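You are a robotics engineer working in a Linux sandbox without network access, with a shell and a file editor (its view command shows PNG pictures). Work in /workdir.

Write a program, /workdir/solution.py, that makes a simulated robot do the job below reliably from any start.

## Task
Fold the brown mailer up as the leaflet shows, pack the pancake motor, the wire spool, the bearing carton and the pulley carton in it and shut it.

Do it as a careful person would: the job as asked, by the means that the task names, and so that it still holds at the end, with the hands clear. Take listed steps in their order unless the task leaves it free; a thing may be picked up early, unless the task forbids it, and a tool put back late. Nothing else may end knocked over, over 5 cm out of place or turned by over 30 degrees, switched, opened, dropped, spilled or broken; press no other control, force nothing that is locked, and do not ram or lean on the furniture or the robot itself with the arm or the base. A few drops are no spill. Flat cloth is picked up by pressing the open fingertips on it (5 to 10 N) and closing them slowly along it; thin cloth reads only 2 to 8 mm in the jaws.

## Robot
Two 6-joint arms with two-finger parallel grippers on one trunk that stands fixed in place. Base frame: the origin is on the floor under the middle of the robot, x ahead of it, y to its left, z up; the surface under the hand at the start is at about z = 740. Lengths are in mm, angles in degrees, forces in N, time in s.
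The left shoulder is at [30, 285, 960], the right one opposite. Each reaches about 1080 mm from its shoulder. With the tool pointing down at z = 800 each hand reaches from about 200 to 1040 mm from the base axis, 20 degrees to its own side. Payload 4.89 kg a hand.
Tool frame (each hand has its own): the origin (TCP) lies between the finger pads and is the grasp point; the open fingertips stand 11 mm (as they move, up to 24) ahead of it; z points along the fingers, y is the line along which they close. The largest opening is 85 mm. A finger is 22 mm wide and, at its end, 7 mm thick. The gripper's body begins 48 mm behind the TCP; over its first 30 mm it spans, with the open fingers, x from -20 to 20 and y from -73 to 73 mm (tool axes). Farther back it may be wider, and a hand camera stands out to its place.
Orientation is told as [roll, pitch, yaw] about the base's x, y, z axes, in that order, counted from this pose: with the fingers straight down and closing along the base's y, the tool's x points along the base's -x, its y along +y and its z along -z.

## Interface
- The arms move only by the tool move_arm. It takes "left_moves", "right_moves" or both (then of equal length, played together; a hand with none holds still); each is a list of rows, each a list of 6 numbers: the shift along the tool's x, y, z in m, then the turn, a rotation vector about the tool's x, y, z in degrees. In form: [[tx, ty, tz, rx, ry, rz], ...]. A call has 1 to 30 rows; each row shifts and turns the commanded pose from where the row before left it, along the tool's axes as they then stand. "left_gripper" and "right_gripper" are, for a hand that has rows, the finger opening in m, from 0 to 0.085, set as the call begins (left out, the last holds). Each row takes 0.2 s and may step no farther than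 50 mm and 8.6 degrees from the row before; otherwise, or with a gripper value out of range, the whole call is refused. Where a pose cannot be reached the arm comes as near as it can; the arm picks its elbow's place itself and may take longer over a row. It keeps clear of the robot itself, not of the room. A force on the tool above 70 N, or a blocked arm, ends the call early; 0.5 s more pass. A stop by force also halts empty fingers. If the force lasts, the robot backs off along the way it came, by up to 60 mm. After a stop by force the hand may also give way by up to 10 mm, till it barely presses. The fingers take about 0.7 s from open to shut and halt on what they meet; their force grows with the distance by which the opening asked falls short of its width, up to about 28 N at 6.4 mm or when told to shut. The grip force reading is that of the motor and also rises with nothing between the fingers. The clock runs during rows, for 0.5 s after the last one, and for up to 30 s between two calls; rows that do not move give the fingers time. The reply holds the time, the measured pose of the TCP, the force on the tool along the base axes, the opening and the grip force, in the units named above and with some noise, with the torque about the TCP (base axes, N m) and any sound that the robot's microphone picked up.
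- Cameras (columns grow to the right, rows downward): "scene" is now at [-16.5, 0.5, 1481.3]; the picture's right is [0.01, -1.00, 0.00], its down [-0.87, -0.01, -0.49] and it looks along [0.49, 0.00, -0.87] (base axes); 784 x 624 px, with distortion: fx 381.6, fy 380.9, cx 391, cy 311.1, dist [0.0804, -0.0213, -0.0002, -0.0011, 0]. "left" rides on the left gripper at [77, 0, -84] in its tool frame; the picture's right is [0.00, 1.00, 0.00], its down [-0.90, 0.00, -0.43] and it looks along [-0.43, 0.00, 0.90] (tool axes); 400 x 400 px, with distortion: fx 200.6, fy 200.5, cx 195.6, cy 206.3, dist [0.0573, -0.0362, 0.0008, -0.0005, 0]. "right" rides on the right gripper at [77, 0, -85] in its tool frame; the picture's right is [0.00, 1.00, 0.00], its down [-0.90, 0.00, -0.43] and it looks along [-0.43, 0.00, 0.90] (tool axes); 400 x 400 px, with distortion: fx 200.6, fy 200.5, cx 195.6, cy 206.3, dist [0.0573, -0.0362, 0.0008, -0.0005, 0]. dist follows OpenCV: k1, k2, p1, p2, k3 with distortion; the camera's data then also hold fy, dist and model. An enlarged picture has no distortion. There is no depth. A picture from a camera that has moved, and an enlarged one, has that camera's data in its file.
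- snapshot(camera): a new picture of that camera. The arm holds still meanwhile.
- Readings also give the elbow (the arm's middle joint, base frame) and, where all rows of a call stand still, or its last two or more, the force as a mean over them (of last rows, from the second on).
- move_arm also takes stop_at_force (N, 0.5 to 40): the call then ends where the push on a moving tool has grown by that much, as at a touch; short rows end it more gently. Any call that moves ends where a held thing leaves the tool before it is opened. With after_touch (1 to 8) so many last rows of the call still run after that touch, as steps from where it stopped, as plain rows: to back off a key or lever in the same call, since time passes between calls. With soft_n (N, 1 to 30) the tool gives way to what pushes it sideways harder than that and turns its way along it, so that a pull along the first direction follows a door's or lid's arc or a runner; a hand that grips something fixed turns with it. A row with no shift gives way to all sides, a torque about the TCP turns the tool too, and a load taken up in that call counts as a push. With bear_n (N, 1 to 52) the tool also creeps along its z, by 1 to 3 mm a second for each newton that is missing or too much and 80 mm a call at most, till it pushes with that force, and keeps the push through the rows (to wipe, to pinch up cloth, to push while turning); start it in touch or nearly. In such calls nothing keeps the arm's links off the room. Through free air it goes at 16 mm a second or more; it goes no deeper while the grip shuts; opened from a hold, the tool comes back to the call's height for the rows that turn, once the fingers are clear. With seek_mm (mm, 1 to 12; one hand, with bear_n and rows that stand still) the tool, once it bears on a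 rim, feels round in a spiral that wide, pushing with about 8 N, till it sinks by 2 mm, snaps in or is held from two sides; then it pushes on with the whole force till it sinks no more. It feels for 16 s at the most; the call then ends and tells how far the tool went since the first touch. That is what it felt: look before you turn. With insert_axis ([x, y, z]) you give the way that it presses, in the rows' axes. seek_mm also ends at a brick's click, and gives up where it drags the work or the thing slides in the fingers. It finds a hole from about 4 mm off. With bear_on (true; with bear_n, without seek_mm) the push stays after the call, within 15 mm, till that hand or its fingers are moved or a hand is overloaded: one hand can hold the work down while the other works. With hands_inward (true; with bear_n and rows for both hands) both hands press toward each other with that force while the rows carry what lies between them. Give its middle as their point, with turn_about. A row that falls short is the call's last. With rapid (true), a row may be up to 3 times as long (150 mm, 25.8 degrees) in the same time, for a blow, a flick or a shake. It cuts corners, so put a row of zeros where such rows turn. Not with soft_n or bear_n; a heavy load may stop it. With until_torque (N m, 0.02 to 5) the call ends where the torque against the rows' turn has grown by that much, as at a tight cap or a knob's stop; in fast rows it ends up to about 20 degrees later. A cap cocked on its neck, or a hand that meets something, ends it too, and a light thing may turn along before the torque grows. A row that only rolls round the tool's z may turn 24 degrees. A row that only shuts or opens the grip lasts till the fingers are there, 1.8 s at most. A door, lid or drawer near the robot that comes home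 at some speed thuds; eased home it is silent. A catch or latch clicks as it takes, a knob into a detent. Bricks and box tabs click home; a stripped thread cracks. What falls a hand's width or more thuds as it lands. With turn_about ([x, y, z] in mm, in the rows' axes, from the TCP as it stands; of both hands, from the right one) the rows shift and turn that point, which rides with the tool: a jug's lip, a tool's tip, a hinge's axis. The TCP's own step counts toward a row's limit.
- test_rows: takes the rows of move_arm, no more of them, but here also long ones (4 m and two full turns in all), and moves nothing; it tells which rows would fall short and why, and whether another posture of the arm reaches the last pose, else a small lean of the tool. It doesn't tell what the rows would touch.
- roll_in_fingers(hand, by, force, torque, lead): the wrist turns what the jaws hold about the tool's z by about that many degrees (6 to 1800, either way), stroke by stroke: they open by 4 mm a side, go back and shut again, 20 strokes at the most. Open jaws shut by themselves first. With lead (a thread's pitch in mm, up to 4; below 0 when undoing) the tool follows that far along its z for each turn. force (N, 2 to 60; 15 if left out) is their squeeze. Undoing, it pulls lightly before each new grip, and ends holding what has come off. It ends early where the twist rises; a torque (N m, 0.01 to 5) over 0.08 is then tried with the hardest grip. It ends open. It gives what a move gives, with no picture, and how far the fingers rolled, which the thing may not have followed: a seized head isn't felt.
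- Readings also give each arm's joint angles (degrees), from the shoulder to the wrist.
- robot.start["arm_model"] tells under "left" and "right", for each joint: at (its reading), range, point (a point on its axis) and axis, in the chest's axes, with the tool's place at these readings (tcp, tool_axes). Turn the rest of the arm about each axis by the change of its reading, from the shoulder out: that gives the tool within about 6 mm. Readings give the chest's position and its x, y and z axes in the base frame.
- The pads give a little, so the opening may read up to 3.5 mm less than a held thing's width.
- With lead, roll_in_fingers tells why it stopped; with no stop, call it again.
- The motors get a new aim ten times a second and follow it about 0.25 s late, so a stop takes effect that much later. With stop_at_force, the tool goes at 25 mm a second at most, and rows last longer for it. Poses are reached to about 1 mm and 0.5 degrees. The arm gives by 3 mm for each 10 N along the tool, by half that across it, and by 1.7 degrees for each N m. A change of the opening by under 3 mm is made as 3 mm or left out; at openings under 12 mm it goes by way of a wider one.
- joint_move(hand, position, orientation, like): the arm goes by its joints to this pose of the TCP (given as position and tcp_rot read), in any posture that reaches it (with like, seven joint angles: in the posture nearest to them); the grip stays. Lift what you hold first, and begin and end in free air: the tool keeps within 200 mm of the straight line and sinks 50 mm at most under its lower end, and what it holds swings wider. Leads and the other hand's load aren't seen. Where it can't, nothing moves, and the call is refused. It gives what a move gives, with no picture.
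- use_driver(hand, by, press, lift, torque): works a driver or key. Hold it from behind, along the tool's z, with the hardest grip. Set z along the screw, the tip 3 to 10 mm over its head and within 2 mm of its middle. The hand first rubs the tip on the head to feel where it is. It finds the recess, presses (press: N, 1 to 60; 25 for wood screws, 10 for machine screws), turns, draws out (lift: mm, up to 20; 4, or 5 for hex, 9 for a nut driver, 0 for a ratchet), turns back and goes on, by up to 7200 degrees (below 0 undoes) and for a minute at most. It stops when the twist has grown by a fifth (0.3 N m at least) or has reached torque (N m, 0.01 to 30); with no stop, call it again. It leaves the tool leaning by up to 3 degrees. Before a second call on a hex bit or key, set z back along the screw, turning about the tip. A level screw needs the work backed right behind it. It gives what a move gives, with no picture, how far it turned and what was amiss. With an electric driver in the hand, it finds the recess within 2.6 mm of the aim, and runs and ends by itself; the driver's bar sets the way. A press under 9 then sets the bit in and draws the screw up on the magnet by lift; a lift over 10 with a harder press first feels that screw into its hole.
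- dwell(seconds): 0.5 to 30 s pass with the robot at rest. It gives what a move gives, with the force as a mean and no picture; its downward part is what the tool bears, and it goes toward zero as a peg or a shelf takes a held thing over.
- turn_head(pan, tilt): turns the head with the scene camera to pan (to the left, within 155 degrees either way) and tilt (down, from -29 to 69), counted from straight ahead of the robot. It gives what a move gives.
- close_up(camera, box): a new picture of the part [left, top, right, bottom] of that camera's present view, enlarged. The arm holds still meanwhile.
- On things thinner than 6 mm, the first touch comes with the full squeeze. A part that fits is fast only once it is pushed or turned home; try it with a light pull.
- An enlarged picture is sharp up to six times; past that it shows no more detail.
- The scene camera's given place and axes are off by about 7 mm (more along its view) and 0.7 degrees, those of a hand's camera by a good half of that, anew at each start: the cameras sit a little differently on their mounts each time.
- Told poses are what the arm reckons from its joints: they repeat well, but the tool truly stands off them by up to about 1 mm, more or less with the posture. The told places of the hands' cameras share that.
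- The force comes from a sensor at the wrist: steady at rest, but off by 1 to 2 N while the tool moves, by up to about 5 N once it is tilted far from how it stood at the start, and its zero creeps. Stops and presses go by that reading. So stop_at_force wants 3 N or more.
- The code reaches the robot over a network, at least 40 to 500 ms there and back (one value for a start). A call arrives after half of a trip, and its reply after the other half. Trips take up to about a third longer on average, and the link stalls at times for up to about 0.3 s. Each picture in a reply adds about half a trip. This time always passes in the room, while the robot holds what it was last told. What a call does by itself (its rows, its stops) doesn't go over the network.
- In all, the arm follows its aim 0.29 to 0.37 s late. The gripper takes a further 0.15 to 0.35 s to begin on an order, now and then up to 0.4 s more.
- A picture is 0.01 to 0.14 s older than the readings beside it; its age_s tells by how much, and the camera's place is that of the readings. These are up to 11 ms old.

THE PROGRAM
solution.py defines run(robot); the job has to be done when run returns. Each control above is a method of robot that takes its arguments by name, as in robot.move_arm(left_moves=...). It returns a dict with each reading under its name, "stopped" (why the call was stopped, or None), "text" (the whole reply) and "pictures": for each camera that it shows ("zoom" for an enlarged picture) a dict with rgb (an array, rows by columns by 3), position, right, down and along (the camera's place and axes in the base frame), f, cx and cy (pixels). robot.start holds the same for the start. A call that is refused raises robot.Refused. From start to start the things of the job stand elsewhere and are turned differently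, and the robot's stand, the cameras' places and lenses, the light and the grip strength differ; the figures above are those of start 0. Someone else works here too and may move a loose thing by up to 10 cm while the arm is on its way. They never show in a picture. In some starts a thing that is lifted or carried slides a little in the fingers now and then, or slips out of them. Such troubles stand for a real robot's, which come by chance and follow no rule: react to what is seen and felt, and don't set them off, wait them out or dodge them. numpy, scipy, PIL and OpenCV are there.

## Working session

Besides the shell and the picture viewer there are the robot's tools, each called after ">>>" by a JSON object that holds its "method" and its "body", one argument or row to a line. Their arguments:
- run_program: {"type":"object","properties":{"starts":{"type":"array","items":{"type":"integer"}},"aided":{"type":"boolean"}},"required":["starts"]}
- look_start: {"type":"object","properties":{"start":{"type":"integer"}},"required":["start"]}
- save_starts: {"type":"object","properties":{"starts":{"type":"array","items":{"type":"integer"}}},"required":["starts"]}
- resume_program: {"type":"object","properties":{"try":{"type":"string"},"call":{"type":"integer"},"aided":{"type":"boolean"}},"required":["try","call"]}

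Start 0 reads:
time_s: 0.0
left_position: [590.8, 166.0, 1027.3]
left_tcp_rot: [0.0, 0.0, 0.0]
left_contact_force: [0.0, 0.0, 0.0]
left_torque: [0.0, 0.0, 0.0]
left_opening: 85.1
left_grasp_force: 0.0
left_joint angles: [12.4, 13.0, 0.0, 92.5, 105.5, 90.0, 12.4]
left_elbow: [152.0, 393.0, 1374.0]
right_position: [616.7, -291.6, 1064.0]
right_tcp_rot: [0.0, 0.1, -0.1]
right_contact_force: [0.0, 0.0, 0.0]
right_torque: [0.0, 0.0, 0.0]
right_opening: 85.1
right_grasp_force: 0.1
right_joint angles: [-0.6, 9.5, 0.0, 91.2, 100.7, 90.0, -0.5]
right_elbow: [131.0, -413.7, 1379.0]
chest position: [0.1, 0.1, 960.0]
chest axes: [[1.0, 0.0, 0.0], [0.0, 1.0, 0.0], [0.0, 0.0, 1.0]]
head pan, tilt: [0.5, 61.0]
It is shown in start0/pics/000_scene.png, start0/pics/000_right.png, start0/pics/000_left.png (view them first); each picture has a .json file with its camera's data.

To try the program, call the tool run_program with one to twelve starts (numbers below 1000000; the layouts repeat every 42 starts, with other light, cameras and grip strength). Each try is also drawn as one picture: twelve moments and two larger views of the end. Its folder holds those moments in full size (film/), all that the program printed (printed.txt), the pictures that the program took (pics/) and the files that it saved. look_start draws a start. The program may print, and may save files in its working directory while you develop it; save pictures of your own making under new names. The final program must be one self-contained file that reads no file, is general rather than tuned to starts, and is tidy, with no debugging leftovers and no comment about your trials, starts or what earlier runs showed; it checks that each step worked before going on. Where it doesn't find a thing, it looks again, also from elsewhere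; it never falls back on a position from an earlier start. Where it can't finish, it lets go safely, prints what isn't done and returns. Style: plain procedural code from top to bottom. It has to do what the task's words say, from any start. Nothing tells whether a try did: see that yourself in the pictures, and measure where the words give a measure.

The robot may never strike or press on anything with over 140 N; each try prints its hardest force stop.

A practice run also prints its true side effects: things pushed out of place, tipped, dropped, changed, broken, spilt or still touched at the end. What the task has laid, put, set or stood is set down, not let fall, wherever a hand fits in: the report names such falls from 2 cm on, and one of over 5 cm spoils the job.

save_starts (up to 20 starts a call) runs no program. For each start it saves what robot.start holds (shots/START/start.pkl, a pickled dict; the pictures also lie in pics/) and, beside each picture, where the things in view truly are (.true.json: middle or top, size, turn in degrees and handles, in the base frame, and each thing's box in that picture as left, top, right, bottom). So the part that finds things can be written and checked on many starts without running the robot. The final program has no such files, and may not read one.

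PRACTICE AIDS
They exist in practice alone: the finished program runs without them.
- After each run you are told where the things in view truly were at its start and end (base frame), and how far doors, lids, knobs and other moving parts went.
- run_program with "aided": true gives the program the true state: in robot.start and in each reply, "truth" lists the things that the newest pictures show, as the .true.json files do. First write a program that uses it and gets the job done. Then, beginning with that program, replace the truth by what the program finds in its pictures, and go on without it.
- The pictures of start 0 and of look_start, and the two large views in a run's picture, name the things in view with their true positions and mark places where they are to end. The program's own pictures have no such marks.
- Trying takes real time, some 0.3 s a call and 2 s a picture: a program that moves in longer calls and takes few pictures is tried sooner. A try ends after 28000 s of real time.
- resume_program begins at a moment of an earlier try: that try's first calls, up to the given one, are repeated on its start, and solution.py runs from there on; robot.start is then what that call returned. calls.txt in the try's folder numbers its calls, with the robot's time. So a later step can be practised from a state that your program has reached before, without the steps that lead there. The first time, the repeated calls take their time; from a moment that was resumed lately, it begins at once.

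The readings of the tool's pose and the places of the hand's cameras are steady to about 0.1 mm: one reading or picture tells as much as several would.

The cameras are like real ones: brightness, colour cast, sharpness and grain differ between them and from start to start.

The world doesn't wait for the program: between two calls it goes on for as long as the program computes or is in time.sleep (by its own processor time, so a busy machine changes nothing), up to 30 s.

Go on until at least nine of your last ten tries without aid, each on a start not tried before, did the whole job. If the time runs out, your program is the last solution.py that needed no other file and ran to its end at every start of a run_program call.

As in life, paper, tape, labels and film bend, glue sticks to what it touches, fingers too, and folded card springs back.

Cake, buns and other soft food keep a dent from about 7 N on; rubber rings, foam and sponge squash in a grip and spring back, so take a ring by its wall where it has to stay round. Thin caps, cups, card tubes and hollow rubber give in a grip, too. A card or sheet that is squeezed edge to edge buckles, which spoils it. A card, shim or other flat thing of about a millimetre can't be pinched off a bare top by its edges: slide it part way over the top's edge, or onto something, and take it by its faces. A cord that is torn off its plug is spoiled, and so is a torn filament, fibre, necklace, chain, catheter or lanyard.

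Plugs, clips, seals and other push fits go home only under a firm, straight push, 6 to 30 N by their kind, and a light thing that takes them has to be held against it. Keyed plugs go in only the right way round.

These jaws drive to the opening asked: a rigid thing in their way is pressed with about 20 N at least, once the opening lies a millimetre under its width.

```bash
cd /workdir; ls -laR . | head -50; cat start0/pics/*.json; nproc; free -g; python3 -c "import numpy, scipy, cv2, PIL; print(numpy.__version__, scipy.__version__, cv2.__version__)"
```

```text
.:
total 16
drwxr-xr-x  4 agent agent 4096 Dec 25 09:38 .
drwxr-xr-x 22 root  root  4096 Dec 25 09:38 ..
drwxr-xr-x  2 agent agent 4096 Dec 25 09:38 pics
drwxr-xr-x  3 agent agent 4096 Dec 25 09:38 start0

./pics:
total 8
drwxr-xr-x 2 agent agent 4096 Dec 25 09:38 .
drwxr-xr-x 4 agent agent 4096 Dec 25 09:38 ..

./start0:
total 12
drwxr-xr-x 3 agent agent 4096 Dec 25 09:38 .
drwxr-xr-x 4 agent agent 4096 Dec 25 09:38 ..
drwxr-xr-x 2 agent agent 4096 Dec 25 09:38 pics

./start0/pics:
total 1200
drwxr-xr-x 2 agent agent   4096 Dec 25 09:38 .
drwxr-xr-x 3 agent agent   4096 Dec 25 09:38 ..
-rw-r--r-- 1 agent agent    270 Jan  1  1970 000_left.json
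-rw-r--r-- 1 agent agent 258730 Jan  1  1970 000_left.png
-rw-r--r-- 1 agent agent    275 Jan  1  1970 000_right.json
-rw-r--r-- 1 agent agent 199171 Jan  1  1970 000_right.png
-rw-r--r-- 1 agent agent    270 Jan  1  1970 000_scene.json
-rw-r--r-- 1 agent agent 743271 Jan  1  1970 000_scene.png
{"position": [512.3, 165.8, 1110.9], "right": [0.0007, 1.0, -0.0013], "down": [0.9029, -0.0, 0.4299], "along": [0.4299, -0.0015, -0.9029], "f": 200.6, "cx": 195.6, "cy": 206.3, "fy": 200.5, "dist": [0.0573, -0.0362, 0.0008, -0.0005, 0], "model": "radial", "age_s": 0.02}{"position": [539.3, -291.6, 1148.3], "right": [0.0027, 1.0, -0.0008], "down": [0.9034, -0.0021, 0.4288], "along": [0.4288, -0.0019, -0.9034], "f": 200.6, "cx": 195.6, "cy": 206.3, "fy": 200.5, "dist": [0.0573, -0.0362, 0.0008, -0.0005, 0], "model": "radial", "age_s": 0.046}{"position": [-16.5, 0.5, 1481.3], "right": [0.0082, -1.0, 0.0], "down": [-0.8742, -0.0072, -0.4854], "along": [0.4854, 0.004, -0.8743], "f": 381.6, "cx": 391.0, "cy": 311.1, "fy": 380.9, "dist": [0.0804, -0.0213, -0.0002, -0.0011, 0], "model": "radial", "age_s": 0.039}2
               total        used        free      shared  buff/cache   available
Mem:               3           0           3           0           0           3
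Swap:              0           0           0
2.3.5 1.16.1 4.12.0
```

View /workdir/start0/pics/000_scene.png

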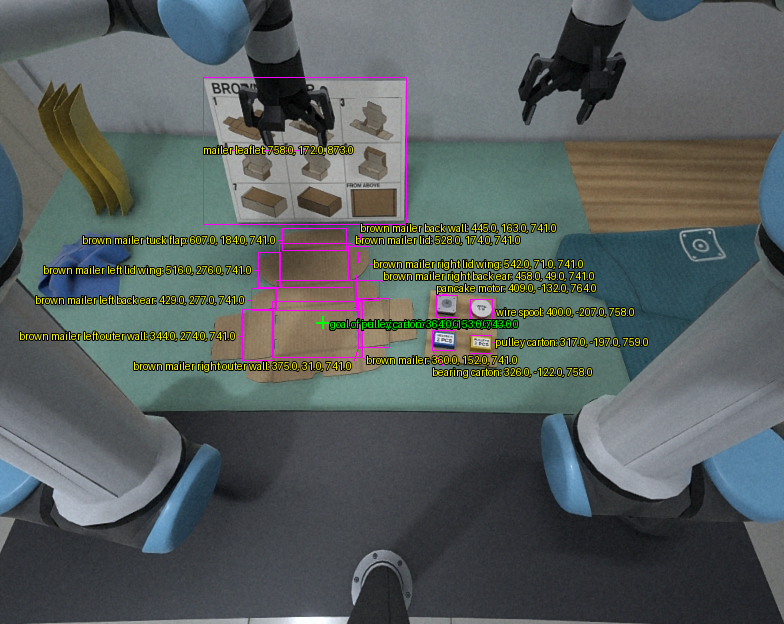

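View /workdir/start0/pics/000_left.png

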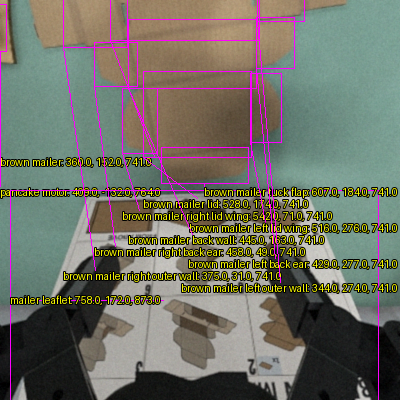

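View /workdir/start0/pics/000_right.png

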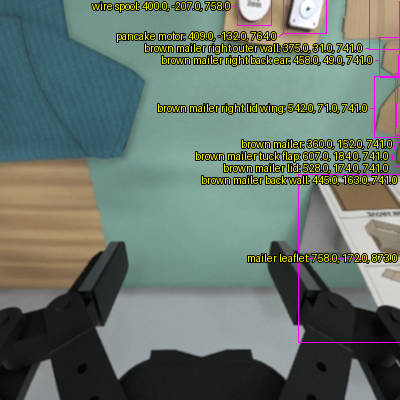

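>>> {"method": "save_starts", "body": {
  "starts": [0,1,2,3,4,5,6,7,8,9,10,11,12,13,14,15,16,17,18,19]
}}

```text
shots/0: start.pkl, pics/000_scene.true.json, pics/000_right.true.json, pics/000_left.true.json
shots/1: start.pkl, pics/000_scene.true.json, pics/000_right.true.json, pics/000_left.true.json
shots/2: start.pkl, pics/000_scene.true.json, pics/000_right.true.json, pics/000_left.true.json
shots/3: start.pkl, pics/000_scene.true.json, pics/000_right.true.json, pics/000_left.true.json
shots/4: start.pkl, pics/000_scene.true.json, pics/000_right.true.json, pics/000_left.true.json
shots/5: start.pkl, pics/000_scene.true.json, pics/000_right.true.json, pics/000_left.true.json
shots/6: start.pkl, pics/000_scene.true.json, pics/000_right.true.json, pics/000_left.true.json
shots/7: start.pkl, pics/000_scene.true.json, pics/000_right.true.json, pics/000_left.true.json
shots/8: start.pkl, pics/000_scene.true.json, pics/000_right.true.json, pics/000_left.true.json
shots/9: start.pkl, pics/000_scene.true.json, pics/000_right.true.json, pics/000_left.true.json
shots/10: start.pkl, pics/000_scene.true.json, pics/000_right.true.json, pics/000_left.true.json
shots/11: start.pkl, pics/000_scene.true.json, pics/000_right.true.json, pics/000_left.true.json
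shots/12: start.pkl, pics/000_scene.true.json, pics/000_right.true.json, pics/000_left.true.json
shots/13: start.pkl, pics/000_scene.true.json, pics/000_right.true.json, pics/000_left.true.json
shots/14: start.pkl, pics/000_scene.true.json, pics/000_right.true.json, pics/000_left.true.json
shots/15: start.pkl, pics/000_scene.true.json, pics/000_right.true.json, pics/000_left.true.json
shots/16: start.pkl, pics/000_scene.true.json, pics/000_right.true.json, pics/000_left.true.json
shots/17: start.pkl, pics/000_scene.true.json, pics/000_right.true.json, pics/000_left.true.json
shots/18: start.pkl, pics/000_scene.true.json, pics/000_right.true.json, pics/000_left.true.json
shots/19: start.pkl, pics/000_scene.true.json, pics/000_right.true.json, pics/000_left.true.json
```

```bash
cd /workdir; ls -R shots | head -40; cat shots/0/pics/*scene*.true.json; python3 -c "
import pickle
d=pickle.load(open('shots/0/start.pkl','rb'))
for k,v in d.items():
    if k!='pictures': print(k,':',v)
    else: print({c:{a:(b if a!='rgb' else b.shape) for a,b in p.items()} for c,p in v.items()})
"
```

```text
shots:
0
1
10
11
12
13
14
15
16
17
18
19
2
3
4
5
6
7
8
9

shots/0:
pics
start.pkl

shots/0/pics:
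000_left.json
000_left.png
000_left.true.json
000_right.json
000_right.png
000_right.true.json
000_scene.json
000_scene.png
000_scene.true.json

shots/1:
pics
start.pkl
{"time_s": 0.0, "things": [{"name": "brown mailer", "centre": [360.0, 152.0, 741.0], "size": [186.0, 113.0, 3.0], "yaw": -83.0, "tilt": 0, "foot_top_z": [740.0, 743.0], "box": [272, 301, 362, 357]}, {"name": "pancake motor", "centre": [409.0, -132.0, 764.0], "size": [42.0, 42.0, 30.0], "yaw": -97.0, "tilt": 0, "foot_top_z": [749.0, 779.0], "box": [436, 295, 457, 317]}, {"name": "brown mailer inside", "top": [364.0, 153.0, 743.0], "size": [142.0, 86.0], "yaw": -83.0}, {"name": "wire spool", "centre": [400.0, -207.0, 758.0], "size": [44.0, 44.0, 18.0], "yaw": -97.0, "tilt": 0, "foot_top_z": [749.0, 767.0], "box": [470, 299, 492, 320]}, {"name": "bearing carton", "centre": [326.0, -122.0, 758.0], "size": [46.0, 30.0, 18.0], "yaw": -97.0, "tilt": 0, "foot_top_z": [749.0, 767.0], "box": [432, 330, 455, 350]}, {"name": "pulley carton", "centre": [317.0, -197.0, 759.0], "size": [42.0, 28.0, 20.0], "yaw": -97.0, "tilt": 0, "foot_top_z": [749.0, 769.0], "box": [469, 335, 491, 353]}, {"name": "mailer leaflet", "centre": [758.0, 172.0, 873.0], "size": [420.0, 193.0, 265.0], "yaw": -88.0, "tilt": 0, "foot_top_z": [740.0, 1005.0], "box": [203, 77, 406, 224]}, {"name": "brown mailer tuck flap", "centre": [607.0, 184.0, 741.0], "handles": [[625.0, 186.0, 741.0]], "moves": "turns", "axis": [0.13, -0.99, 0.0], "pivot": [582.0, 181.0, 741.0], "now": -0.0, "shut_open": [90.0, 0.0], "box": [282, 228, 346, 250]}, {"name": "brown mailer lid", "centre": [528.0, 174.0, 741.0], "moves": "turns", "axis": [0.13, -0.99, 0.0], "pivot": [473.0, 167.0, 741.0], "now": -0.0, "shut_open": [90.0, 0.0], "box": [279, 243, 351, 287]}, {"name":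 "brown mailer right lid wing", "centre": [542.0, 71.0, 741.0], "handles": [[556.0, 53.0, 741.0]], "moves": "turns", "axis": [-0.99, -0.13, 0.0], "pivot": [537.0, 92.0, 741.0], "now": 0.0, "shut_open": [90.0, 0.0], "box": [348, 246, 369, 280]}, {"name": "brown mailer left lid wing", "centre": [516.0, 276.0, 741.0], "handles": [[525.0, 297.0, 741.0]], "moves": "turns", "axis": [0.99, 0.13, 0.0], "pivot": [516.0, 255.0, 741.0], "now": 0.0, "shut_open": [90.0, 0.0], "box": [258, 252, 280, 287]}, {"name": "brown mailer back wall", "centre": [445.0, 163.0, 741.0], "moves": "turns", "axis": [0.13, -0.99, 0.0], "pivot": [416.0, 159.0, 741.0], "now": -0.0, "shut_open": [90.0, 0.0], "box": [275, 280, 356, 310]}, {"name": "brown mailer right back ear", "centre": [458.0, 49.0, 741.0], "handles": [[456.0, 29.0, 741.0]], "moves": "turns", "axis": [-0.99, -0.13, 0.0], "pivot": [457.0, 74.0, 741.0], "now": 0.0, "shut_open": [90.0, 0.0], "box": [355, 280, 379, 300]}, {"name": "brown mailer left back ear", "centre": [429.0, 277.0, 741.0], "handles": [[422.0, 296.0, 741.0]], "moves": "turns", "axis": [0.99, 0.13, 0.0], "pivot": [434.0, 252.0, 741.0], "now": 0.0, "shut_open": [90.0, 0.0], "box": [251, 288, 276, 310]}, {"name": "brown mailer right outer wall", "centre": [375.0, 31.0, 741.0], "moves": "turns", "axis": [-0.99, -0.13, 0.0], "pivot": [371.0, 60.0, 741.0], "now": -0.0, "shut_open": [90.0, 0.0], "box": [358, 298, 389, 347]}, {"name": "brown mailer left outer wall", "centre": [344.0, 274.0, 741.0], "moves": "turns", "axis": [0.99, 0.13, 0.0], "pivot": [348.0, 245.0, 741.0], "now": -0.0, "shut_open": [90.0, 0.0], "box": [242, 309, 273, 360]}]}stopped : None
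text : time_s: 0.0
left_position: [590.8, 166.0, 1027.3]
left_tcp_rot: [0.0, 0.0, 0.0]
left_contact_force: [0.0, 0.0, 0.0]
left_torque: [0.0, 0.0, 0.0]
left_opening: 85.1
left_grasp_force: 0.0
left_joint angles: [12.4, 13.0, 0.0, 92.5, 105.5, 90.0, 12.4]
left_elbow: [152.0, 393.0, 1374.0]
right_position: [616.7, -291.6, 1064.0]
right_tcp_rot: [0.0, 0.1, -0.1]
right_contact_force: [0.0, 0.0, 0.0]
right_torque: [0.0, 0.0, 0.0]
right_opening: 85.1
right_grasp_force: 0.1
right_joint angles: [-0.6, 9.5, 0.0, 91.2, 100.7, 90.0, -0.5]
right_elbow: [131.0, -413.7, 1379.0]
chest position: [0.1, 0.1, 960.0]
chest axes: [[1.0, 0.0, 0.0], [0.0, 1.0, 0.0], [0.0, 0.0, 1.0]]
head pan, tilt: [0.5, 61.0]
time_s : 0.0
left_position : [590.8, 166.0, 1027.3]
left_tcp_rot : [0.0, 0.0, 0.0]
left_contact_force : [0.0, 0.0, 0.0]
left_torque : [0.0, 0.0, 0.0]
left_opening : 85.1
left_grasp_force : 0.0
left_joint angles : [12.4, 13.0, 0.0, 92.5, 105.5, 90.0, 12.4]
left_elbow : [152.0, 393.0, 1374.0]
right_position : [616.7, -291.6, 1064.0]
right_tcp_rot : [0.0, 0.1, -0.1]
right_contact_force : [0.0, 0.0, 0.0]
right_torque : [0.0, 0.0, 0.0]
right_opening : 85.1
right_grasp_force : 0.1
right_joint angles : [-0.6, 9.5, 0.0, 91.2, 100.7, 90.0, -0.5]
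right_elbow : [131.0, -413.7, 1379.0]
chest position : [0.1, 0.1, 960.0]
chest axes : [[1.0, 0.0, 0.0], [0.0, 1.0, 0.0], [0.0, 0.0, 1.0]]
head pan, tilt : [0.5, 61.0]
{'scene': {'position': array([-1.6500e+01,  5.0000e-01,  1.4813e+03]), 'right': array([ 0.0082, -1.    ,  0.    ]), 'down': array([-0.8742, -0.0072, -0.4854]), 'along': array([ 0.4854,  0.004 , -0.8743]), 'f': 381.6, 'cx': 391.0, 'cy': 311.1, 'fy': 380.9, 'dist': array([ 0.0804, -0.0213, -0.0002, -0.0011,  0.    ]), 'model': 'radial', 'age_s': 0.039, 'rgb': (624, 784, 3)}, 'right': {'position': array([ 539.3, -291.6, 1148.3]), 'right': array([ 2.7e-03,  1.0e+00, -8.0e-04]), 'down': array([ 0.9034, -0.0021,  0.4288]), 'along': array([ 0.4288, -0.0019, -0.9034]), 'f': 200.6, 'cx': 195.6, 'cy': 206.3, 'fy': 200.5, 'dist': array([ 0.0573, -0.0362,  0.0008, -0.0005,  0.    ]), 'model': 'radial', 'age_s': 0.046, 'rgb': (400, 400, 3)}, 'left': {'position': array([ 512.3,  165.8, 1110.9]), 'right': array([ 7.0e-04,  1.0e+00, -1.3e-03]), 'down': array([ 0.9029, -0.    ,  0.4299]), 'along': array([ 0.4299, -0.0015, -0.9029]), 'f': 200.6, 'cx': 195.6, 'cy': 206.3, 'fy': 200.5, 'dist': array([ 0.0573, -0.0362,  0.0008, -0.0005,  0.    ]), 'model': 'radial', 'age_s': 0.02, 'rgb': (400, 400, 3)}}
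arm_model : {'left': {'at': [12.41, 12.96, 0.0, 92.54, 105.52, 89.96, 12.41], 'range': [[-170.0, 170.0], [-95.0, 112.0], [0.0, 0.0], [2.0, 164.0], [-66.0, 273.0], [-170.0, 170.0], [-175.0, 175.0]], 'point': [[60.0, 420.0, 0.0], [30.4, 285.2, 0.0], [30.4, 285.2, 0.0], [151.6, 392.7, 414.2], [520.5, 311.5, 309.4], [493.2, 187.5, 309.4], [590.9, 165.9, 209.4]], 'axis': [[0.0, 0.0, -1.0], [0.2149, 0.9766, 0.0], [0.0, 0.0, 0.0], [0.2149, 0.9766, 0.0], [-0.2149, -0.9766, 0.0], [0.9766, -0.2149, 0.0002], [-0.0001, 0.0007, 1.0]], 'slides': [False, False, False, False, False, False, False], 'tcp': [590.9, 165.8, 67.4], 'tool_axes': [[-1.0, -0.0001, -0.0001], [-0.0001, 1.0, -0.0007], [0.0001, -0.0007, -1.0]]}, 'right': {'at': [-0.57, 9.55, 0.0, 91.17, 100.66, 90.01, -0.46], 'range': [[-170.0, 170.0], [-95.0, 112.0], [0.0, 0.0], [2.0, 164.0], [-66.0, 273.0], [-170.0, 170.0], [-175.0, 175.0]], 'point': [[60.0, -420.0, 0.0], [61.4, -282.0, 0.0], [61.4, -282.0, 0.0], [130.6, -413.7, 419.1], [515.7, -417.5, 346.2], [517.0, -290.5, 346.2], [616.9, -291.5, 246.1]], 'axis': [[0.0, 0.0, 1.0], [0.0099, 1.0, 0.0], [0.0, 0.0, 0.0], [0.0099, 1.0, 0.0], [-0.0099, -1.0, 0.0], [-1.0, 0.0099, 0.0011], [-0.0011, -0.0002, -1.0]], 'slides': [False, False, False, False, False, False, False], 'tcp': [616.7, -291.6, 104.0], 'tool_axes': [[-1.0, 0.0019, 0.0011], [0.0019, 1.0, -0.0002], [-0.0011, -0.0002, -1.0]]}}
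```

```bash
cd /workdir; mkdir -p tmp; python3 - <<'E'
import json,glob
from PIL import Image
for s in range(20):
    d=json.load(open(f'shots/{s}/pics/000_scene.true.json'))
    print('---',s)
    for t in d['things']:
        if 'size' in t: print('  ',t['name'],t.get('centre',t.get('top')),t['size'],t['yaw'],t.get('foot_top_z'))
ims=[Image.open(f'shots/{s}/pics/000_scene.png').crop((60,40,724,460)) for s in range(20)]
for k in range(0,20,6):
    W=Image.new('RGB',(664*2,420*3))
    for i,im in enumerate(ims[k:k+6]): W.paste(im,((i%2)*664,(i//2)*420))
    W.save(f'tmp/m{k}.png')
E
cat > solution.py <<'E'
import numpy as np
from PIL import Image
def run(robot):
    up=[[0,0.04,0,0,0,0]]*7
    r=robot.move_arm(left_moves=up)
    print(r['text'])
    print(r.keys(), r['pictures'].keys())
    for i,b in enumerate([[200,70,410,230],[205,90,285,145],[275,90,345,145],[335,90,410,145],[215,135,290,190],[275,135,350,190],[335,135,410,190],[225,175,300,230],[285,175,355,230],[340,175,410,230],[200,215,430,395],[420,280,520,370]]):
        r=robot.close_up(camera='scene',box=b)
        print(r['text'])
E
```

```text
--- 0
   brown mailer [360.0, 152.0, 741.0] [186.0, 113.0, 3.0] -83.0 [740.0, 743.0]
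   pancake motor [409.0, -132.0, 764.0] [42.0, 42.0, 30.0] -97.0 [749.0, 779.0]
   brown mailer inside [364.0, 153.0, 743.0] [142.0, 86.0] -83.0 None
   wire spool [400.0, -207.0, 758.0] [44.0, 44.0, 18.0] -97.0 [749.0, 767.0]
   bearing carton [326.0, -122.0, 758.0] [46.0, 30.0, 18.0] -97.0 [749.0, 767.0]
   pulley carton [317.0, -197.0, 759.0] [42.0, 28.0, 20.0] -97.0 [749.0, 769.0]
   mailer leaflet [758.0, 172.0, 873.0] [420.0, 193.0, 265.0] -88.0 [740.0, 1005.0]
--- 1
   brown mailer [363.0, 155.0, 741.0] [186.0, 113.0, 3.0] -115.0 [740.0, 743.0]
   pancake motor [402.0, -145.0, 764.0] [42.0, 42.0, 30.0] -91.0 [749.0, 779.0]
   brown mailer inside [367.0, 153.0, 743.0] [142.0, 86.0] -115.0 None
   wire spool [400.0, -221.0, 758.0] [44.0, 44.0, 18.0] -91.0 [749.0, 767.0]
   bearing carton [318.0, -143.0, 758.0] [46.0, 30.0, 18.0] -91.0 [749.0, 767.0]
   pulley carton [316.0, -219.0, 759.0] [42.0, 28.0, 20.0] -91.0 [749.0, 769.0]
   mailer leaflet [765.0, 143.0, 873.0] [420.0, 193.0, 265.0] -90.0 [740.0, 1005.0]
   spares board [359.0, -182.0, 744.0] [150.0, 170.0, 9.0] -91.0 [740.0, 749.0]
--- 2
   brown mailer [334.0, 206.0, 741.0] [186.0, 113.0, 3.0] -108.0 [740.0, 743.0]
   pancake motor [368.0, -141.0, 764.0] [42.0, 42.0, 30.0] -64.0 [749.0, 779.0]
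   brown mailer inside [338.0, 205.0, 743.0] [142.0, 86.0] -108.0 None
   wire spool [401.0, -210.0, 758.0] [44.0, 44.0, 18.0] -64.0 [749.0, 767.0]
   bearing carton [293.0, -178.0, 758.0] [46.0, 30.0, 18.0] -64.0 [749.0, 767.0]
   pulley carton [325.0, -246.0, 759.0] [42.0, 28.0, 20.0] -64.0 [749.0, 769.0]
   mailer leaflet [787.0, 164.0, 873.0] [420.0, 193.0, 265.0] -85.0 [740.0, 1005.0]
--- 3
   brown mailer [377.0, 165.0, 741.0] [186.0, 113.0, 3.0] -108.0 [740.0, 743.0]
   pancake motor [386.0, -124.0, 764.0] [42.0, 42.0, 30.0] -70.0 [749.0, 779.0]
   brown mailer inside [381.0, 164.0, 743.0] [142.0, 86.0] -108.0 None
   wire spool [412.0, -195.0, 758.0] [44.0, 44.0, 18.0] -70.0 [749.0, 767.0]
   bearing carton [307.0, -153.0, 758.0] [46.0, 30.0, 18.0] -70.0 [749.0, 767.0]
   pulley carton [333.0, -224.0, 759.0] [42.0, 28.0, 20.0] -70.0 [749.0, 769.0]
   mailer leaflet [755.0, 155.0, 873.0] [420.0, 193.0, 265.0] -92.0 [740.0, 1005.0]
--- 4
   brown mailer [359.0, 172.0, 741.0] [186.0, 113.0, 3.0] -78.0 [740.0, 743.0]
   pancake motor [443.0, -157.0, 764.0] [42.0, 42.0, 30.0] -97.0 [749.0, 779.0]
   brown mailer inside [363.0, 173.0, 743.0] [142.0, 86.0] -78.0 None
   wire spool [434.0, -233.0, 758.0] [44.0, 44.0, 18.0] -97.0 [749.0, 767.0]
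   bearing carton [360.0, -147.0, 758.0] [46.0, 30.0, 18.0] -97.0 [749.0, 767.0]
   pulley carton [350.0, -222.0, 759.0] [42.0, 28.0, 20.0] -97.0 [749.0, 769.0]
   mailer leaflet [754.0, 148.0, 873.0] [420.0, 193.0, 265.0] -80.0 [740.0, 1005.0]
--- 5
   brown mailer [308.0, 211.0, 741.0] [186.0, 113.0, 3.0] -94.0 [740.0, 743.0]
   pancake motor [451.0, -177.0, 764.0] [42.0, 42.0, 30.0] -109.0 [749.0, 779.0]
   brown mailer inside [312.0, 211.0, 743.0] [142.0, 86.0] -94.0 None
   wire spool [426.0, -249.0, 758.0] [44.0, 44.0, 18.0] -109.0 [749.0, 767.0]
   bearing carton [371.0, -149.0, 758.0] [46.0, 30.0, 18.0] -109.0 [749.0, 767.0]
   pulley carton [346.0, -221.0, 759.0] [42.0, 28.0, 20.0] -109.0 [749.0, 769.0]
   spares board [399.0, -199.0, 744.0] [150.0, 170.0, 9.0] -109.0 [740.0, 749.0]
   mailer leaflet [742.0, 199.0, 873.0] [420.0, 193.0, 265.0] -79.0 [740.0, 1005.0]
--- 6
   brown mailer [306.0, 207.0, 741.0] [186.0, 113.0, 3.0] -87.0 [740.0, 743.0]
   pancake motor [407.0, -124.0, 764.0] [42.0, 42.0, 30.0] -94.0 [749.0, 779.0]
   brown mailer inside [310.0, 207.0, 743.0] [142.0, 86.0] -87.0 None
   wire spool [401.0, -200.0, 758.0] [44.0, 44.0, 18.0] -94.0 [749.0, 767.0]
   bearing carton [323.0, -118.0, 758.0] [46.0, 30.0, 18.0] -94.0 [749.0, 767.0]
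   pulley carton [317.0, -193.0, 759.0] [42.0, 28.0, 20.0] -94.0 [749.0, 769.0]
   spares board [362.0, -159.0, 744.0] [150.0, 170.0, 9.0] -94.0 [740.0, 749.0]
   mailer leaflet [788.0, 177.0, 873.0] [420.0, 193.0, 265.0] -100.0 [740.0, 1005.0]
--- 7
   brown mailer [385.0, 189.0, 741.0] [186.0, 113.0, 3.0] -75.0 [740.0, 743.0]
   pancake motor [417.0, -171.0, 764.0] [42.0, 42.0, 30.0] -125.0 [749.0, 779.0]
   brown mailer inside [389.0, 190.0, 743.0] [142.0, 86.0] -75.0 None
   wire spool [374.0, -234.0, 758.0] [44.0, 44.0, 18.0] -125.0 [749.0, 767.0]
   bearing carton [348.0, -123.0, 758.0] [46.0, 30.0, 18.0] -125.0 [749.0, 767.0]
   pulley carton [305.0, -186.0, 759.0] [42.0, 28.0, 20.0] -125.0 [749.0, 769.0]
   mailer leaflet [773.0, 155.0, 873.0] [420.0, 193.0, 265.0] -88.0 [740.0, 1005.0]
--- 8
   brown mailer [366.0, 163.0, 741.0] [186.0, 113.0, 3.0] -123.0 [740.0, 743.0]
   pancake motor [374.0, -148.0, 764.0] [42.0, 42.0, 30.0] -64.0 [749.0, 779.0]
   brown mailer inside [369.0, 161.0, 743.0] [142.0, 86.0] -123.0 None
   wire spool [407.0, -216.0, 758.0] [44.0, 44.0, 18.0] -64.0 [749.0, 767.0]
   bearing carton [298.0, -184.0, 758.0] [46.0, 30.0, 18.0] -64.0 [749.0, 767.0]
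   pulley carton [331.0, -253.0, 759.0] [42.0, 28.0, 20.0] -64.0 [749.0, 769.0]
   mailer leaflet [788.0, 155.0, 873.0] [420.0, 193.0, 265.0] -91.0 [740.0, 1005.0]
--- 9
   brown mailer [306.0, 135.0, 741.0] [186.0, 113.0, 3.0] -101.0 [740.0, 743.0]
   pancake motor [430.0, -127.0, 764.0] [42.0, 42.0, 30.0] -80.0 [749.0, 779.0]
   brown mailer inside [310.0, 134.0, 743.0] [142.0, 86.0] -101.0 None
   wire spool [444.0, -201.0, 758.0] [44.0, 44.0, 18.0] -80.0 [749.0, 767.0]
   bearing carton [348.0, -141.0, 758.0] [46.0, 30.0, 18.0] -80.0 [749.0, 767.0]
   pulley carton [361.0, -216.0, 759.0] [42.0, 28.0, 20.0] -80.0 [749.0, 769.0]
   spares board [396.0, -171.0, 744.0] [150.0, 170.0, 9.0] -80.0 [740.0, 749.0]
   mailer leaflet [754.0, 188.0, 873.0] [420.0, 193.0, 265.0] -86.0 [740.0, 1005.0]
--- 10
   brown mailer [320.0, 206.0, 741.0] [186.0, 113.0, 3.0] -77.0 [740.0, 743.0]
   pancake motor [426.0, -141.0, 764.0] [42.0, 42.0, 30.0] -91.0 [749.0, 779.0]
   brown mailer inside [324.0, 207.0, 743.0] [142.0, 86.0] -77.0 None
   wire spool [425.0, -217.0, 758.0] [44.0, 44.0, 18.0] -91.0 [749.0, 767.0]
   bearing carton [342.0, -140.0, 758.0] [46.0, 30.0, 18.0] -91.0 [749.0, 767.0]
   pulley carton [341.0, -216.0, 759.0] [42.0, 28.0, 20.0] -91.0 [749.0, 769.0]
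   mailer leaflet [743.0, 200.0, 873.0] [420.0, 193.0, 265.0] -82.0 [740.0, 1005.0]
   spares board [383.0, -179.0, 744.0] [150.0, 170.0, 9.0] -91.0 [740.0, 749.0]
--- 11
   brown mailer [300.0, 125.0, 741.0] [186.0, 113.0, 3.0] -75.0 [740.0, 743.0]
   pancake motor [387.0, -126.0, 764.0] [42.0, 42.0, 30.0] -72.0 [749.0, 779.0]
   brown mailer inside [304.0, 126.0, 743.0] [142.0, 86.0] -75.0 None
   wire spool [410.0, -199.0, 758.0] [44.0, 44.0, 18.0] -72.0 [749.0, 767.0]
   bearing carton [307.0, -152.0, 758.0] [46.0, 30.0, 18.0] -72.0 [749.0, 767.0]
   pulley carton [330.0, -224.0, 759.0] [42.0, 28.0, 20.0] -72.0 [749.0, 769.0]
   mailer leaflet [787.0, 162.0, 873.0] [420.0, 193.0, 265.0] -91.0 [740.0, 1005.0]
   spares board [359.0, -175.0, 744.0] [150.0, 170.0, 9.0] -72.0 [740.0, 749.0]
--- 12
   brown mailer [330.0, 216.0, 741.0] [186.0, 113.0, 3.0] -65.0 [740.0, 743.0]
   pancake motor [379.0, -123.0, 764.0] [42.0, 42.0, 30.0] -68.0 [749.0, 779.0]
   brown mailer inside [334.0, 218.0, 743.0] [142.0, 86.0] -65.0 None
   wire spool [408.0, -194.0, 758.0] [44.0, 44.0, 18.0] -68.0 [749.0, 767.0]
   bearing carton [302.0, -156.0, 758.0] [46.0, 30.0, 18.0] -68.0 [749.0, 767.0]
   pulley carton [331.0, -226.0, 759.0] [42.0, 28.0, 20.0] -68.0 [749.0, 769.0]
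   mailer leaflet [754.0, 180.0, 873.0] [420.0, 193.0, 265.0] -89.0 [740.0, 1005.0]
--- 13
   brown mailer [296.0, 191.0, 741.0] [186.0, 113.0, 3.0] -87.0 [740.0, 743.0]
   pancake motor [388.0, -141.0, 764.0] [42.0, 42.0, 30.0] -89.0 [749.0, 779.0]
   brown mailer inside [300.0, 191.0, 743.0] [142.0, 86.0] -87.0 None
   wire spool [390.0, -217.0, 758.0] [44.0, 44.0, 18.0] -89.0 [749.0, 767.0]
   bearing carton [304.0, -143.0, 758.0] [46.0, 30.0, 18.0] -89.0 [749.0, 767.0]
   pulley carton [306.0, -219.0, 759.0] [42.0, 28.0, 20.0] -89.0 [749.0, 769.0]
   mailer leaflet [785.0, 156.0, 873.0] [420.0, 193.0, 265.0] -105.0 [740.0, 1005.0]
   spares board [347.0, -180.0, 744.0] [150.0, 170.0, 9.0] -89.0 [740.0, 749.0]
--- 14
   brown mailer [296.0, 108.0, 741.0] [186.0, 113.0, 3.0] -98.0 [740.0, 743.0]
   pancake motor [406.0, -156.0, 764.0] [42.0, 42.0, 30.0] -77.0 [749.0, 779.0]
   brown mailer inside [300.0, 108.0, 743.0] [142.0, 86.0] -98.0 None
   wire spool [423.0, -230.0, 758.0] [44.0, 44.0, 18.0] -77.0 [749.0, 767.0]
   bearing carton [324.0, -175.0, 758.0] [46.0, 30.0, 18.0] -77.0 [749.0, 767.0]
   pulley carton [341.0, -249.0, 759.0] [42.0, 28.0, 20.0] -77.0 [749.0, 769.0]
   mailer leaflet [758.0, 194.0, 873.0] [420.0, 193.0, 265.0] -100.0 [740.0, 1005.0]
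   spares board [374.0, -203.0, 744.0] [150.0, 170.0, 9.0] -77.0 [740.0, 749.0]
--- 15
   brown mailer [334.0, 154.0, 741.0] [186.0, 113.0, 3.0] -77.0 [740.0, 743.0]
   pancake motor [420.0, -128.0, 764.0] [42.0, 42.0, 30.0] -82.0 [749.0, 779.0]
   brown mailer inside [338.0, 155.0, 743.0] [142.0, 86.0] -77.0 None
   wire spool [430.0, -203.0, 758.0] [44.0, 44.0, 18.0] -82.0 [749.0, 767.0]
   bearing carton [337.0, -139.0, 758.0] [46.0, 30.0, 18.0] -82.0 [749.0, 767.0]
   pulley carton [347.0, -215.0, 759.0] [42.0, 28.0, 20.0] -82.0 [749.0, 769.0]
   mailer leaflet [755.0, 158.0, 873.0] [420.0, 193.0, 265.0] -88.0 [740.0, 1005.0]
   spares board [384.0, -171.0, 744.0] [150.0, 170.0, 9.0] -82.0 [740.0, 749.0]
--- 16
   brown mailer [319.0, 134.0, 741.0] [186.0, 113.0, 3.0] -84.0 [740.0, 743.0]
   pancake motor [409.0, -129.0, 764.0] [42.0, 42.0, 30.0] -80.0 [749.0, 779.0]
   brown mailer inside [323.0, 134.0, 743.0] [142.0, 86.0] -84.0 None
   wire spool [423.0, -204.0, 758.0] [44.0, 44.0, 18.0] -80.0 [749.0, 767.0]
   bearing carton [327.0, -144.0, 758.0] [46.0, 30.0, 18.0] -80.0 [749.0, 767.0]
   pulley carton [340.0, -219.0, 759.0] [42.0, 28.0, 20.0] -80.0 [749.0, 769.0]
   mailer leaflet [789.0, 166.0, 873.0] [420.0, 193.0, 265.0] -94.0 [740.0, 1005.0]
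--- 17
   brown mailer [382.0, 129.0, 741.0] [186.0, 113.0, 3.0] -121.0 [740.0, 743.0]
   pancake motor [401.0, -146.0, 764.0] [42.0, 42.0, 30.0] -56.0 [749.0, 779.0]
   brown mailer inside [385.0, 127.0, 743.0] [142.0, 86.0] -121.0 None
   wire spool [443.0, -209.0, 758.0] [44.0, 44.0, 18.0] -56.0 [749.0, 767.0]
   bearing carton [331.0, -193.0, 758.0] [46.0, 30.0, 18.0] -56.0 [749.0, 767.0]
   pulley carton [374.0, -256.0, 759.0] [42.0, 28.0, 20.0] -56.0 [749.0, 769.0]
   mailer leaflet [768.0, 152.0, 873.0] [420.0, 193.0, 265.0] -95.0 [740.0, 1005.0]
   spares board [387.0, -201.0, 744.0] [150.0, 170.0, 9.0] -56.0 [740.0, 749.0]
--- 18
   brown mailer [299.0, 180.0, 741.0] [186.0, 113.0, 3.0] -90.0 [740.0, 743.0]
   pancake motor [422.0, -143.0, 764.0] [42.0, 42.0, 30.0] -89.0 [749.0, 779.0]
   brown mailer inside [303.0, 180.0, 743.0] [142.0, 86.0] -90.0 None
   wire spool [424.0, -219.0, 758.0] [44.0, 44.0, 18.0] -89.0 [749.0, 767.0]
   bearing carton [338.0, -144.0, 758.0] [46.0, 30.0, 18.0] -89.0 [749.0, 767.0]
   pulley carton [340.0, -220.0, 759.0] [42.0, 28.0, 20.0] -89.0 [749.0, 769.0]
   mailer leaflet [774.0, 174.0, 873.0] [420.0, 193.0, 265.0] -88.0 [740.0, 1005.0]
   spares board [381.0, -182.0, 744.0] [150.0, 170.0, 9.0] -89.0 [740.0, 749.0]
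--- 19
   brown mailer [360.0, 179.0, 741.0] [186.0, 113.0, 3.0] -113.0 [740.0, 743.0]
   pancake motor [395.0, -147.0, 764.0] [42.0, 42.0, 30.0] -78.0 [749.0, 779.0]
   brown mailer inside [363.0, 178.0, 743.0] [142.0, 86.0] -113.0 None
   wire spool [411.0, -221.0, 758.0] [44.0, 44.0, 18.0] -78.0 [749.0, 767.0]
   bearing carton [313.0, -164.0, 758.0] [46.0, 30.0, 18.0] -78.0 [749.0, 767.0]
   pulley carton [328.0, -239.0, 759.0] [42.0, 28.0, 20.0] -78.0 [749.0, 769.0]
   mailer leaflet [753.0, 180.0, 873.0] [420.0, 193.0, 265.0] -99.0 [740.0, 1005.0]
```

>>> {"method": "run_program", "body": {
  "starts": [0],
  "aided": true
}}

```text
start 0: the program ran to its end; ended at 4 s after 13 calls; force stops 0; side effects: none; picture: runs/002_start0/film.png
truly, at the start (base frame, mm): brown mailer middle [360.0, 152.0, 741.0], turned -83.0 degrees; pancake motor middle [409.0, -132.0, 764.0], turned -97.0 degrees; brown mailer inside top [364.0, 153.0, 743.0], turned -83.0 degrees; wire spool middle [400.0, -207.0, 758.0], turned -97.0 degrees; bearing carton middle [326.0, -122.0, 758.0], turned -97.0 degrees; pulley carton middle [317.0, -197.0, 759.0], turned -97.0 degrees; mailer leaflet middle [758.0, 172.0, 873.0], turned -88.0 degrees; brown mailer tuck flap middle [607.0, 184.0, 741.0], turned to -0.0 degrees (shut 90.0, open 0.0); brown mailer lid middle [528.0, 174.0, 741.0], turned to -0.0 degrees (shut 90.0, open 0.0); brown mailer right lid wing middle [542.0, 71.0, 741.0], turned to 0.0 degrees (shut 90.0, open 0.0); brown mailer left lid wing middle [516.0, 276.0, 741.0], turned to 0.0 degrees (shut 90.0, open 0.0); brown mailer back wall middle [445.0, 163.0, 741.0], turned to -0.0 degrees (shut 90.0, open 0.0); brown mailer right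 back ear middle [458.0, 49.0, 741.0], turned to 0.0 degrees (shut 90.0, open 0.0); brown mailer left back ear middle [429.0, 277.0, 741.0], turned to 0.0 degrees (shut 90.0, open 0.0); brown mailer right outer wall middle [375.0, 31.0, 741.0], turned to -0.0 degrees (shut 90.0, open 0.0); brown mailer left outer wall middle [344.0, 274.0, 741.0], turned to -0.0 degrees (shut 90.0, open 0.0)
truly, at the end (base frame, mm): brown mailer middle [360.0, 152.0, 741.0], turned -83.0 degrees; pancake motor middle [409.0, -132.0, 764.0], turned -97.0 degrees; brown mailer inside top [364.0, 153.0, 743.0], turned -83.0 degrees; wire spool middle [400.0, -207.0, 758.0], turned -97.0 degrees; bearing carton middle [326.0, -122.0, 758.0], turned -97.0 degrees; pulley carton middle [317.0, -197.0, 759.0], turned -97.0 degrees; brown mailer left lid wing middle [516.0, 276.0, 741.0], turned to 0.0 degrees (shut 90.0, open 0.0); blue shop towel middle [520.0, 677.0, 754.0], its own corners [[543.0, 669.0, 741.0], [576.0, 736.0, 743.0], [553.0, 695.0, 761.0], [436.0, 594.0, 741.0]], 29% lying open; brown mailer left back ear middle [429.0, 277.0, 741.0], turned to 0.0 degrees (shut 90.0, open 0.0); mailer leaflet middle [758.0, 172.0, 873.0], turned -88.0 degrees; brown mailer tuck flap middle [607.0, 184.0, 741.0], turned to -0.0 degrees (shut 90.0, open 0.0); brown mailer left inner wall middle [336.0, 337.0, 741.0], turned to 0.0 degrees (shut 90.0, open 0.0); brown mailer lid middle [528.0, 174.0, 741.0], turned to -0.0 degrees (shut 90.0, open 0.0); brown mailer left wall top middle [340.0, 306.0, 741.0], turned to 0.0 degrees (shut 90.0, open 0.0); brown mailer left outer wall middle [344.0, 274.0, 741.0], turned to -0.0 degrees (shut 90.0, open 0.0); spares board middle [363.0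, -165.0, 744.0], turned -97.0 degrees
truly, parts that move: brown mailer tuck flap turns from 90 (shut) to 0 (open) degrees: -0 at the start, -0 to -0 on the way, -0 at the end; brown mailer lid turns from 90 (shut) to 0 (open) degrees: -0 at the start, -0 to -0 on the way, -0 at the end; brown mailer right lid wing turns from 90 (shut) to 0 (open) degrees: 0 at the start, 0 to 0 on the way, 0 at the end; brown mailer left lid wing turns from 90 (shut) to 0 (open) degrees: 0 at the start, 0 to 0 on the way, 0 at the end; brown mailer back wall turns from 90 (shut) to 0 (open) degrees: -0 at the start, -0 to -0 on the way, -0 at the end; brown mailer right back ear turns from 90 (shut) to 0 (open) degrees: 0 at the start, 0 to 0 on the way, 0 at the end; brown mailer left back ear turns from 90 (shut) to 0 (open) degrees: 0 at the start, 0 to 0 on the way, 0 at the end; brown mailer right outer wall turns from 90 (shut) to 0 (open) degrees: -0 at the start, -0 to -0 on the way, -0 at the end
time_s: 2.2
left_position: [590.7, 446.2, 1027.1]
left_tcp_rot: [-0.2, 0.0, 0.0]
left_contact_force: [-0.3, -0.1, -0.4]
left_torque: [0.02, -0.02, 0.0]
left_opening: 85.1
left_grasp_force: 0.0
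left_joint angles: [-17.5, 5.3, 0.0, 101.6, 106.8, 89.8, -17.5]
left_elbow: [99.0, 424.9, 1383.2]
right_position: [616.8, -291.4, 1064.1]
right_tcp_rot: [0.0, 0.1, -0.1]
right_contact_force: [0.0, 0.1, 1.1]
right_torque: [-0.03, -0.02, 0.0]
right_opening: 85.1
right_grasp_force: 0.0
right_joint angles: [-0.6, 9.5, 0.0, 91.2, 100.7, 90.0, -0.5]
right_elbow: [131.0, -413.7, 1379.0]
left joints allow a turn about the tool's z of: [150.0, -190.0]
chest position: [0.1, 0.2, 960.0]
chest axes: [[1.0, 0.0001, 0.0], [-0.0001, 1.0, -0.0001], [0.0, 0.0001, 1.0]]
head pan, tilt: [0.5, 61.0]
dict_keys(['stopped', 'text', 'time_s', 'left_position', 'left_tcp_rot', 'left_contact_force', 'left_torque', 'left_opening', 'left_grasp_force', 'left_joint angles', 'left_elbow', 'right_position', 'right_tcp_rot', 'right_contact_force', 'right_torque', 'right_opening', 'right_grasp_force', 'right_joint angles', 'right_elbow', "left joints allow a turn about the tool's z of", 'chest position', 'chest axes', 'head pan, tilt', 'truth', 'pictures']) dict_keys([])
3.81 times; it has an f, cx and cy of its own
10.11 times; it has an f, cx and cy of its own
11.41 times; it has an f, cx and cy of its own
10.62 times; it has an f, cx and cy of its own
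10.73 times; it has an f, cx and cy of its own
10.60 times; it has an f, cx and cy of its own
10.55 times; it has an f, cx and cy of its own
10.69 times; it has an f, cx and cy of its own
11.30 times; it has an f, cx and cy of its own
11.25 times; it has an f, cx and cy of its own
3.46 times; it has an f, cx and cy of its own
6.99 times; it has an f, cx and cy of its own
```

```bash
cd /workdir; ls -R runs/002_start0; cat runs/002_start0/calls.txt; cat runs/002_start0/pics/002*.json
```

```text
runs/002_start0:
calls.txt
film
film.png
pics
printed.txt
solution.py

runs/002_start0/film:
00_0s.png
01_0s.png
02_0s.png
03_0s.png
04_0s.png
05_0s.png
06_4s.png
07_4s.png
08_4s.png
09_4s.png
10_4s.png
11_4s.png

runs/002_start0/pics:
000_left.json
000_left.png
000_right.json
000_right.png
000_scene.json
000_scene.png
002_zoom.json
002_zoom.png
003_zoom.json
003_zoom.png
004_zoom.json
004_zoom.png
005_zoom.json
005_zoom.png
006_zoom.json
006_zoom.png
007_zoom.json
007_zoom.png
008_zoom.json
008_zoom.png
009_zoom.json
009_zoom.png
010_zoom.json
010_zoom.png
011_zoom.json
011_zoom.png
012_zoom.json
012_zoom.png
013_zoom.json
013_zoom.png
1 2.2 s move_arm
2 2.3 s close_up
3 2.5 s close_up
4 2.7 s close_up
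5 2.9 s close_up
6 3.0 s close_up
7 3.2 s close_up
8 3.4 s close_up
9 3.6 s close_up
10 3.8 s close_up
11 4.0 s close_up
12 4.2 s close_up
13 4.4 s close_up
{"position": [-16.5, 0.5, 1481.3], "right": [0.0083, -1.0, 0.0], "down": [-0.8742, -0.0073, -0.4855], "along": [0.4854, 0.0041, -0.8743], "f": 1454.7, "cx": 711.7, "cy": 914.3, "age_s": 0.028}
```

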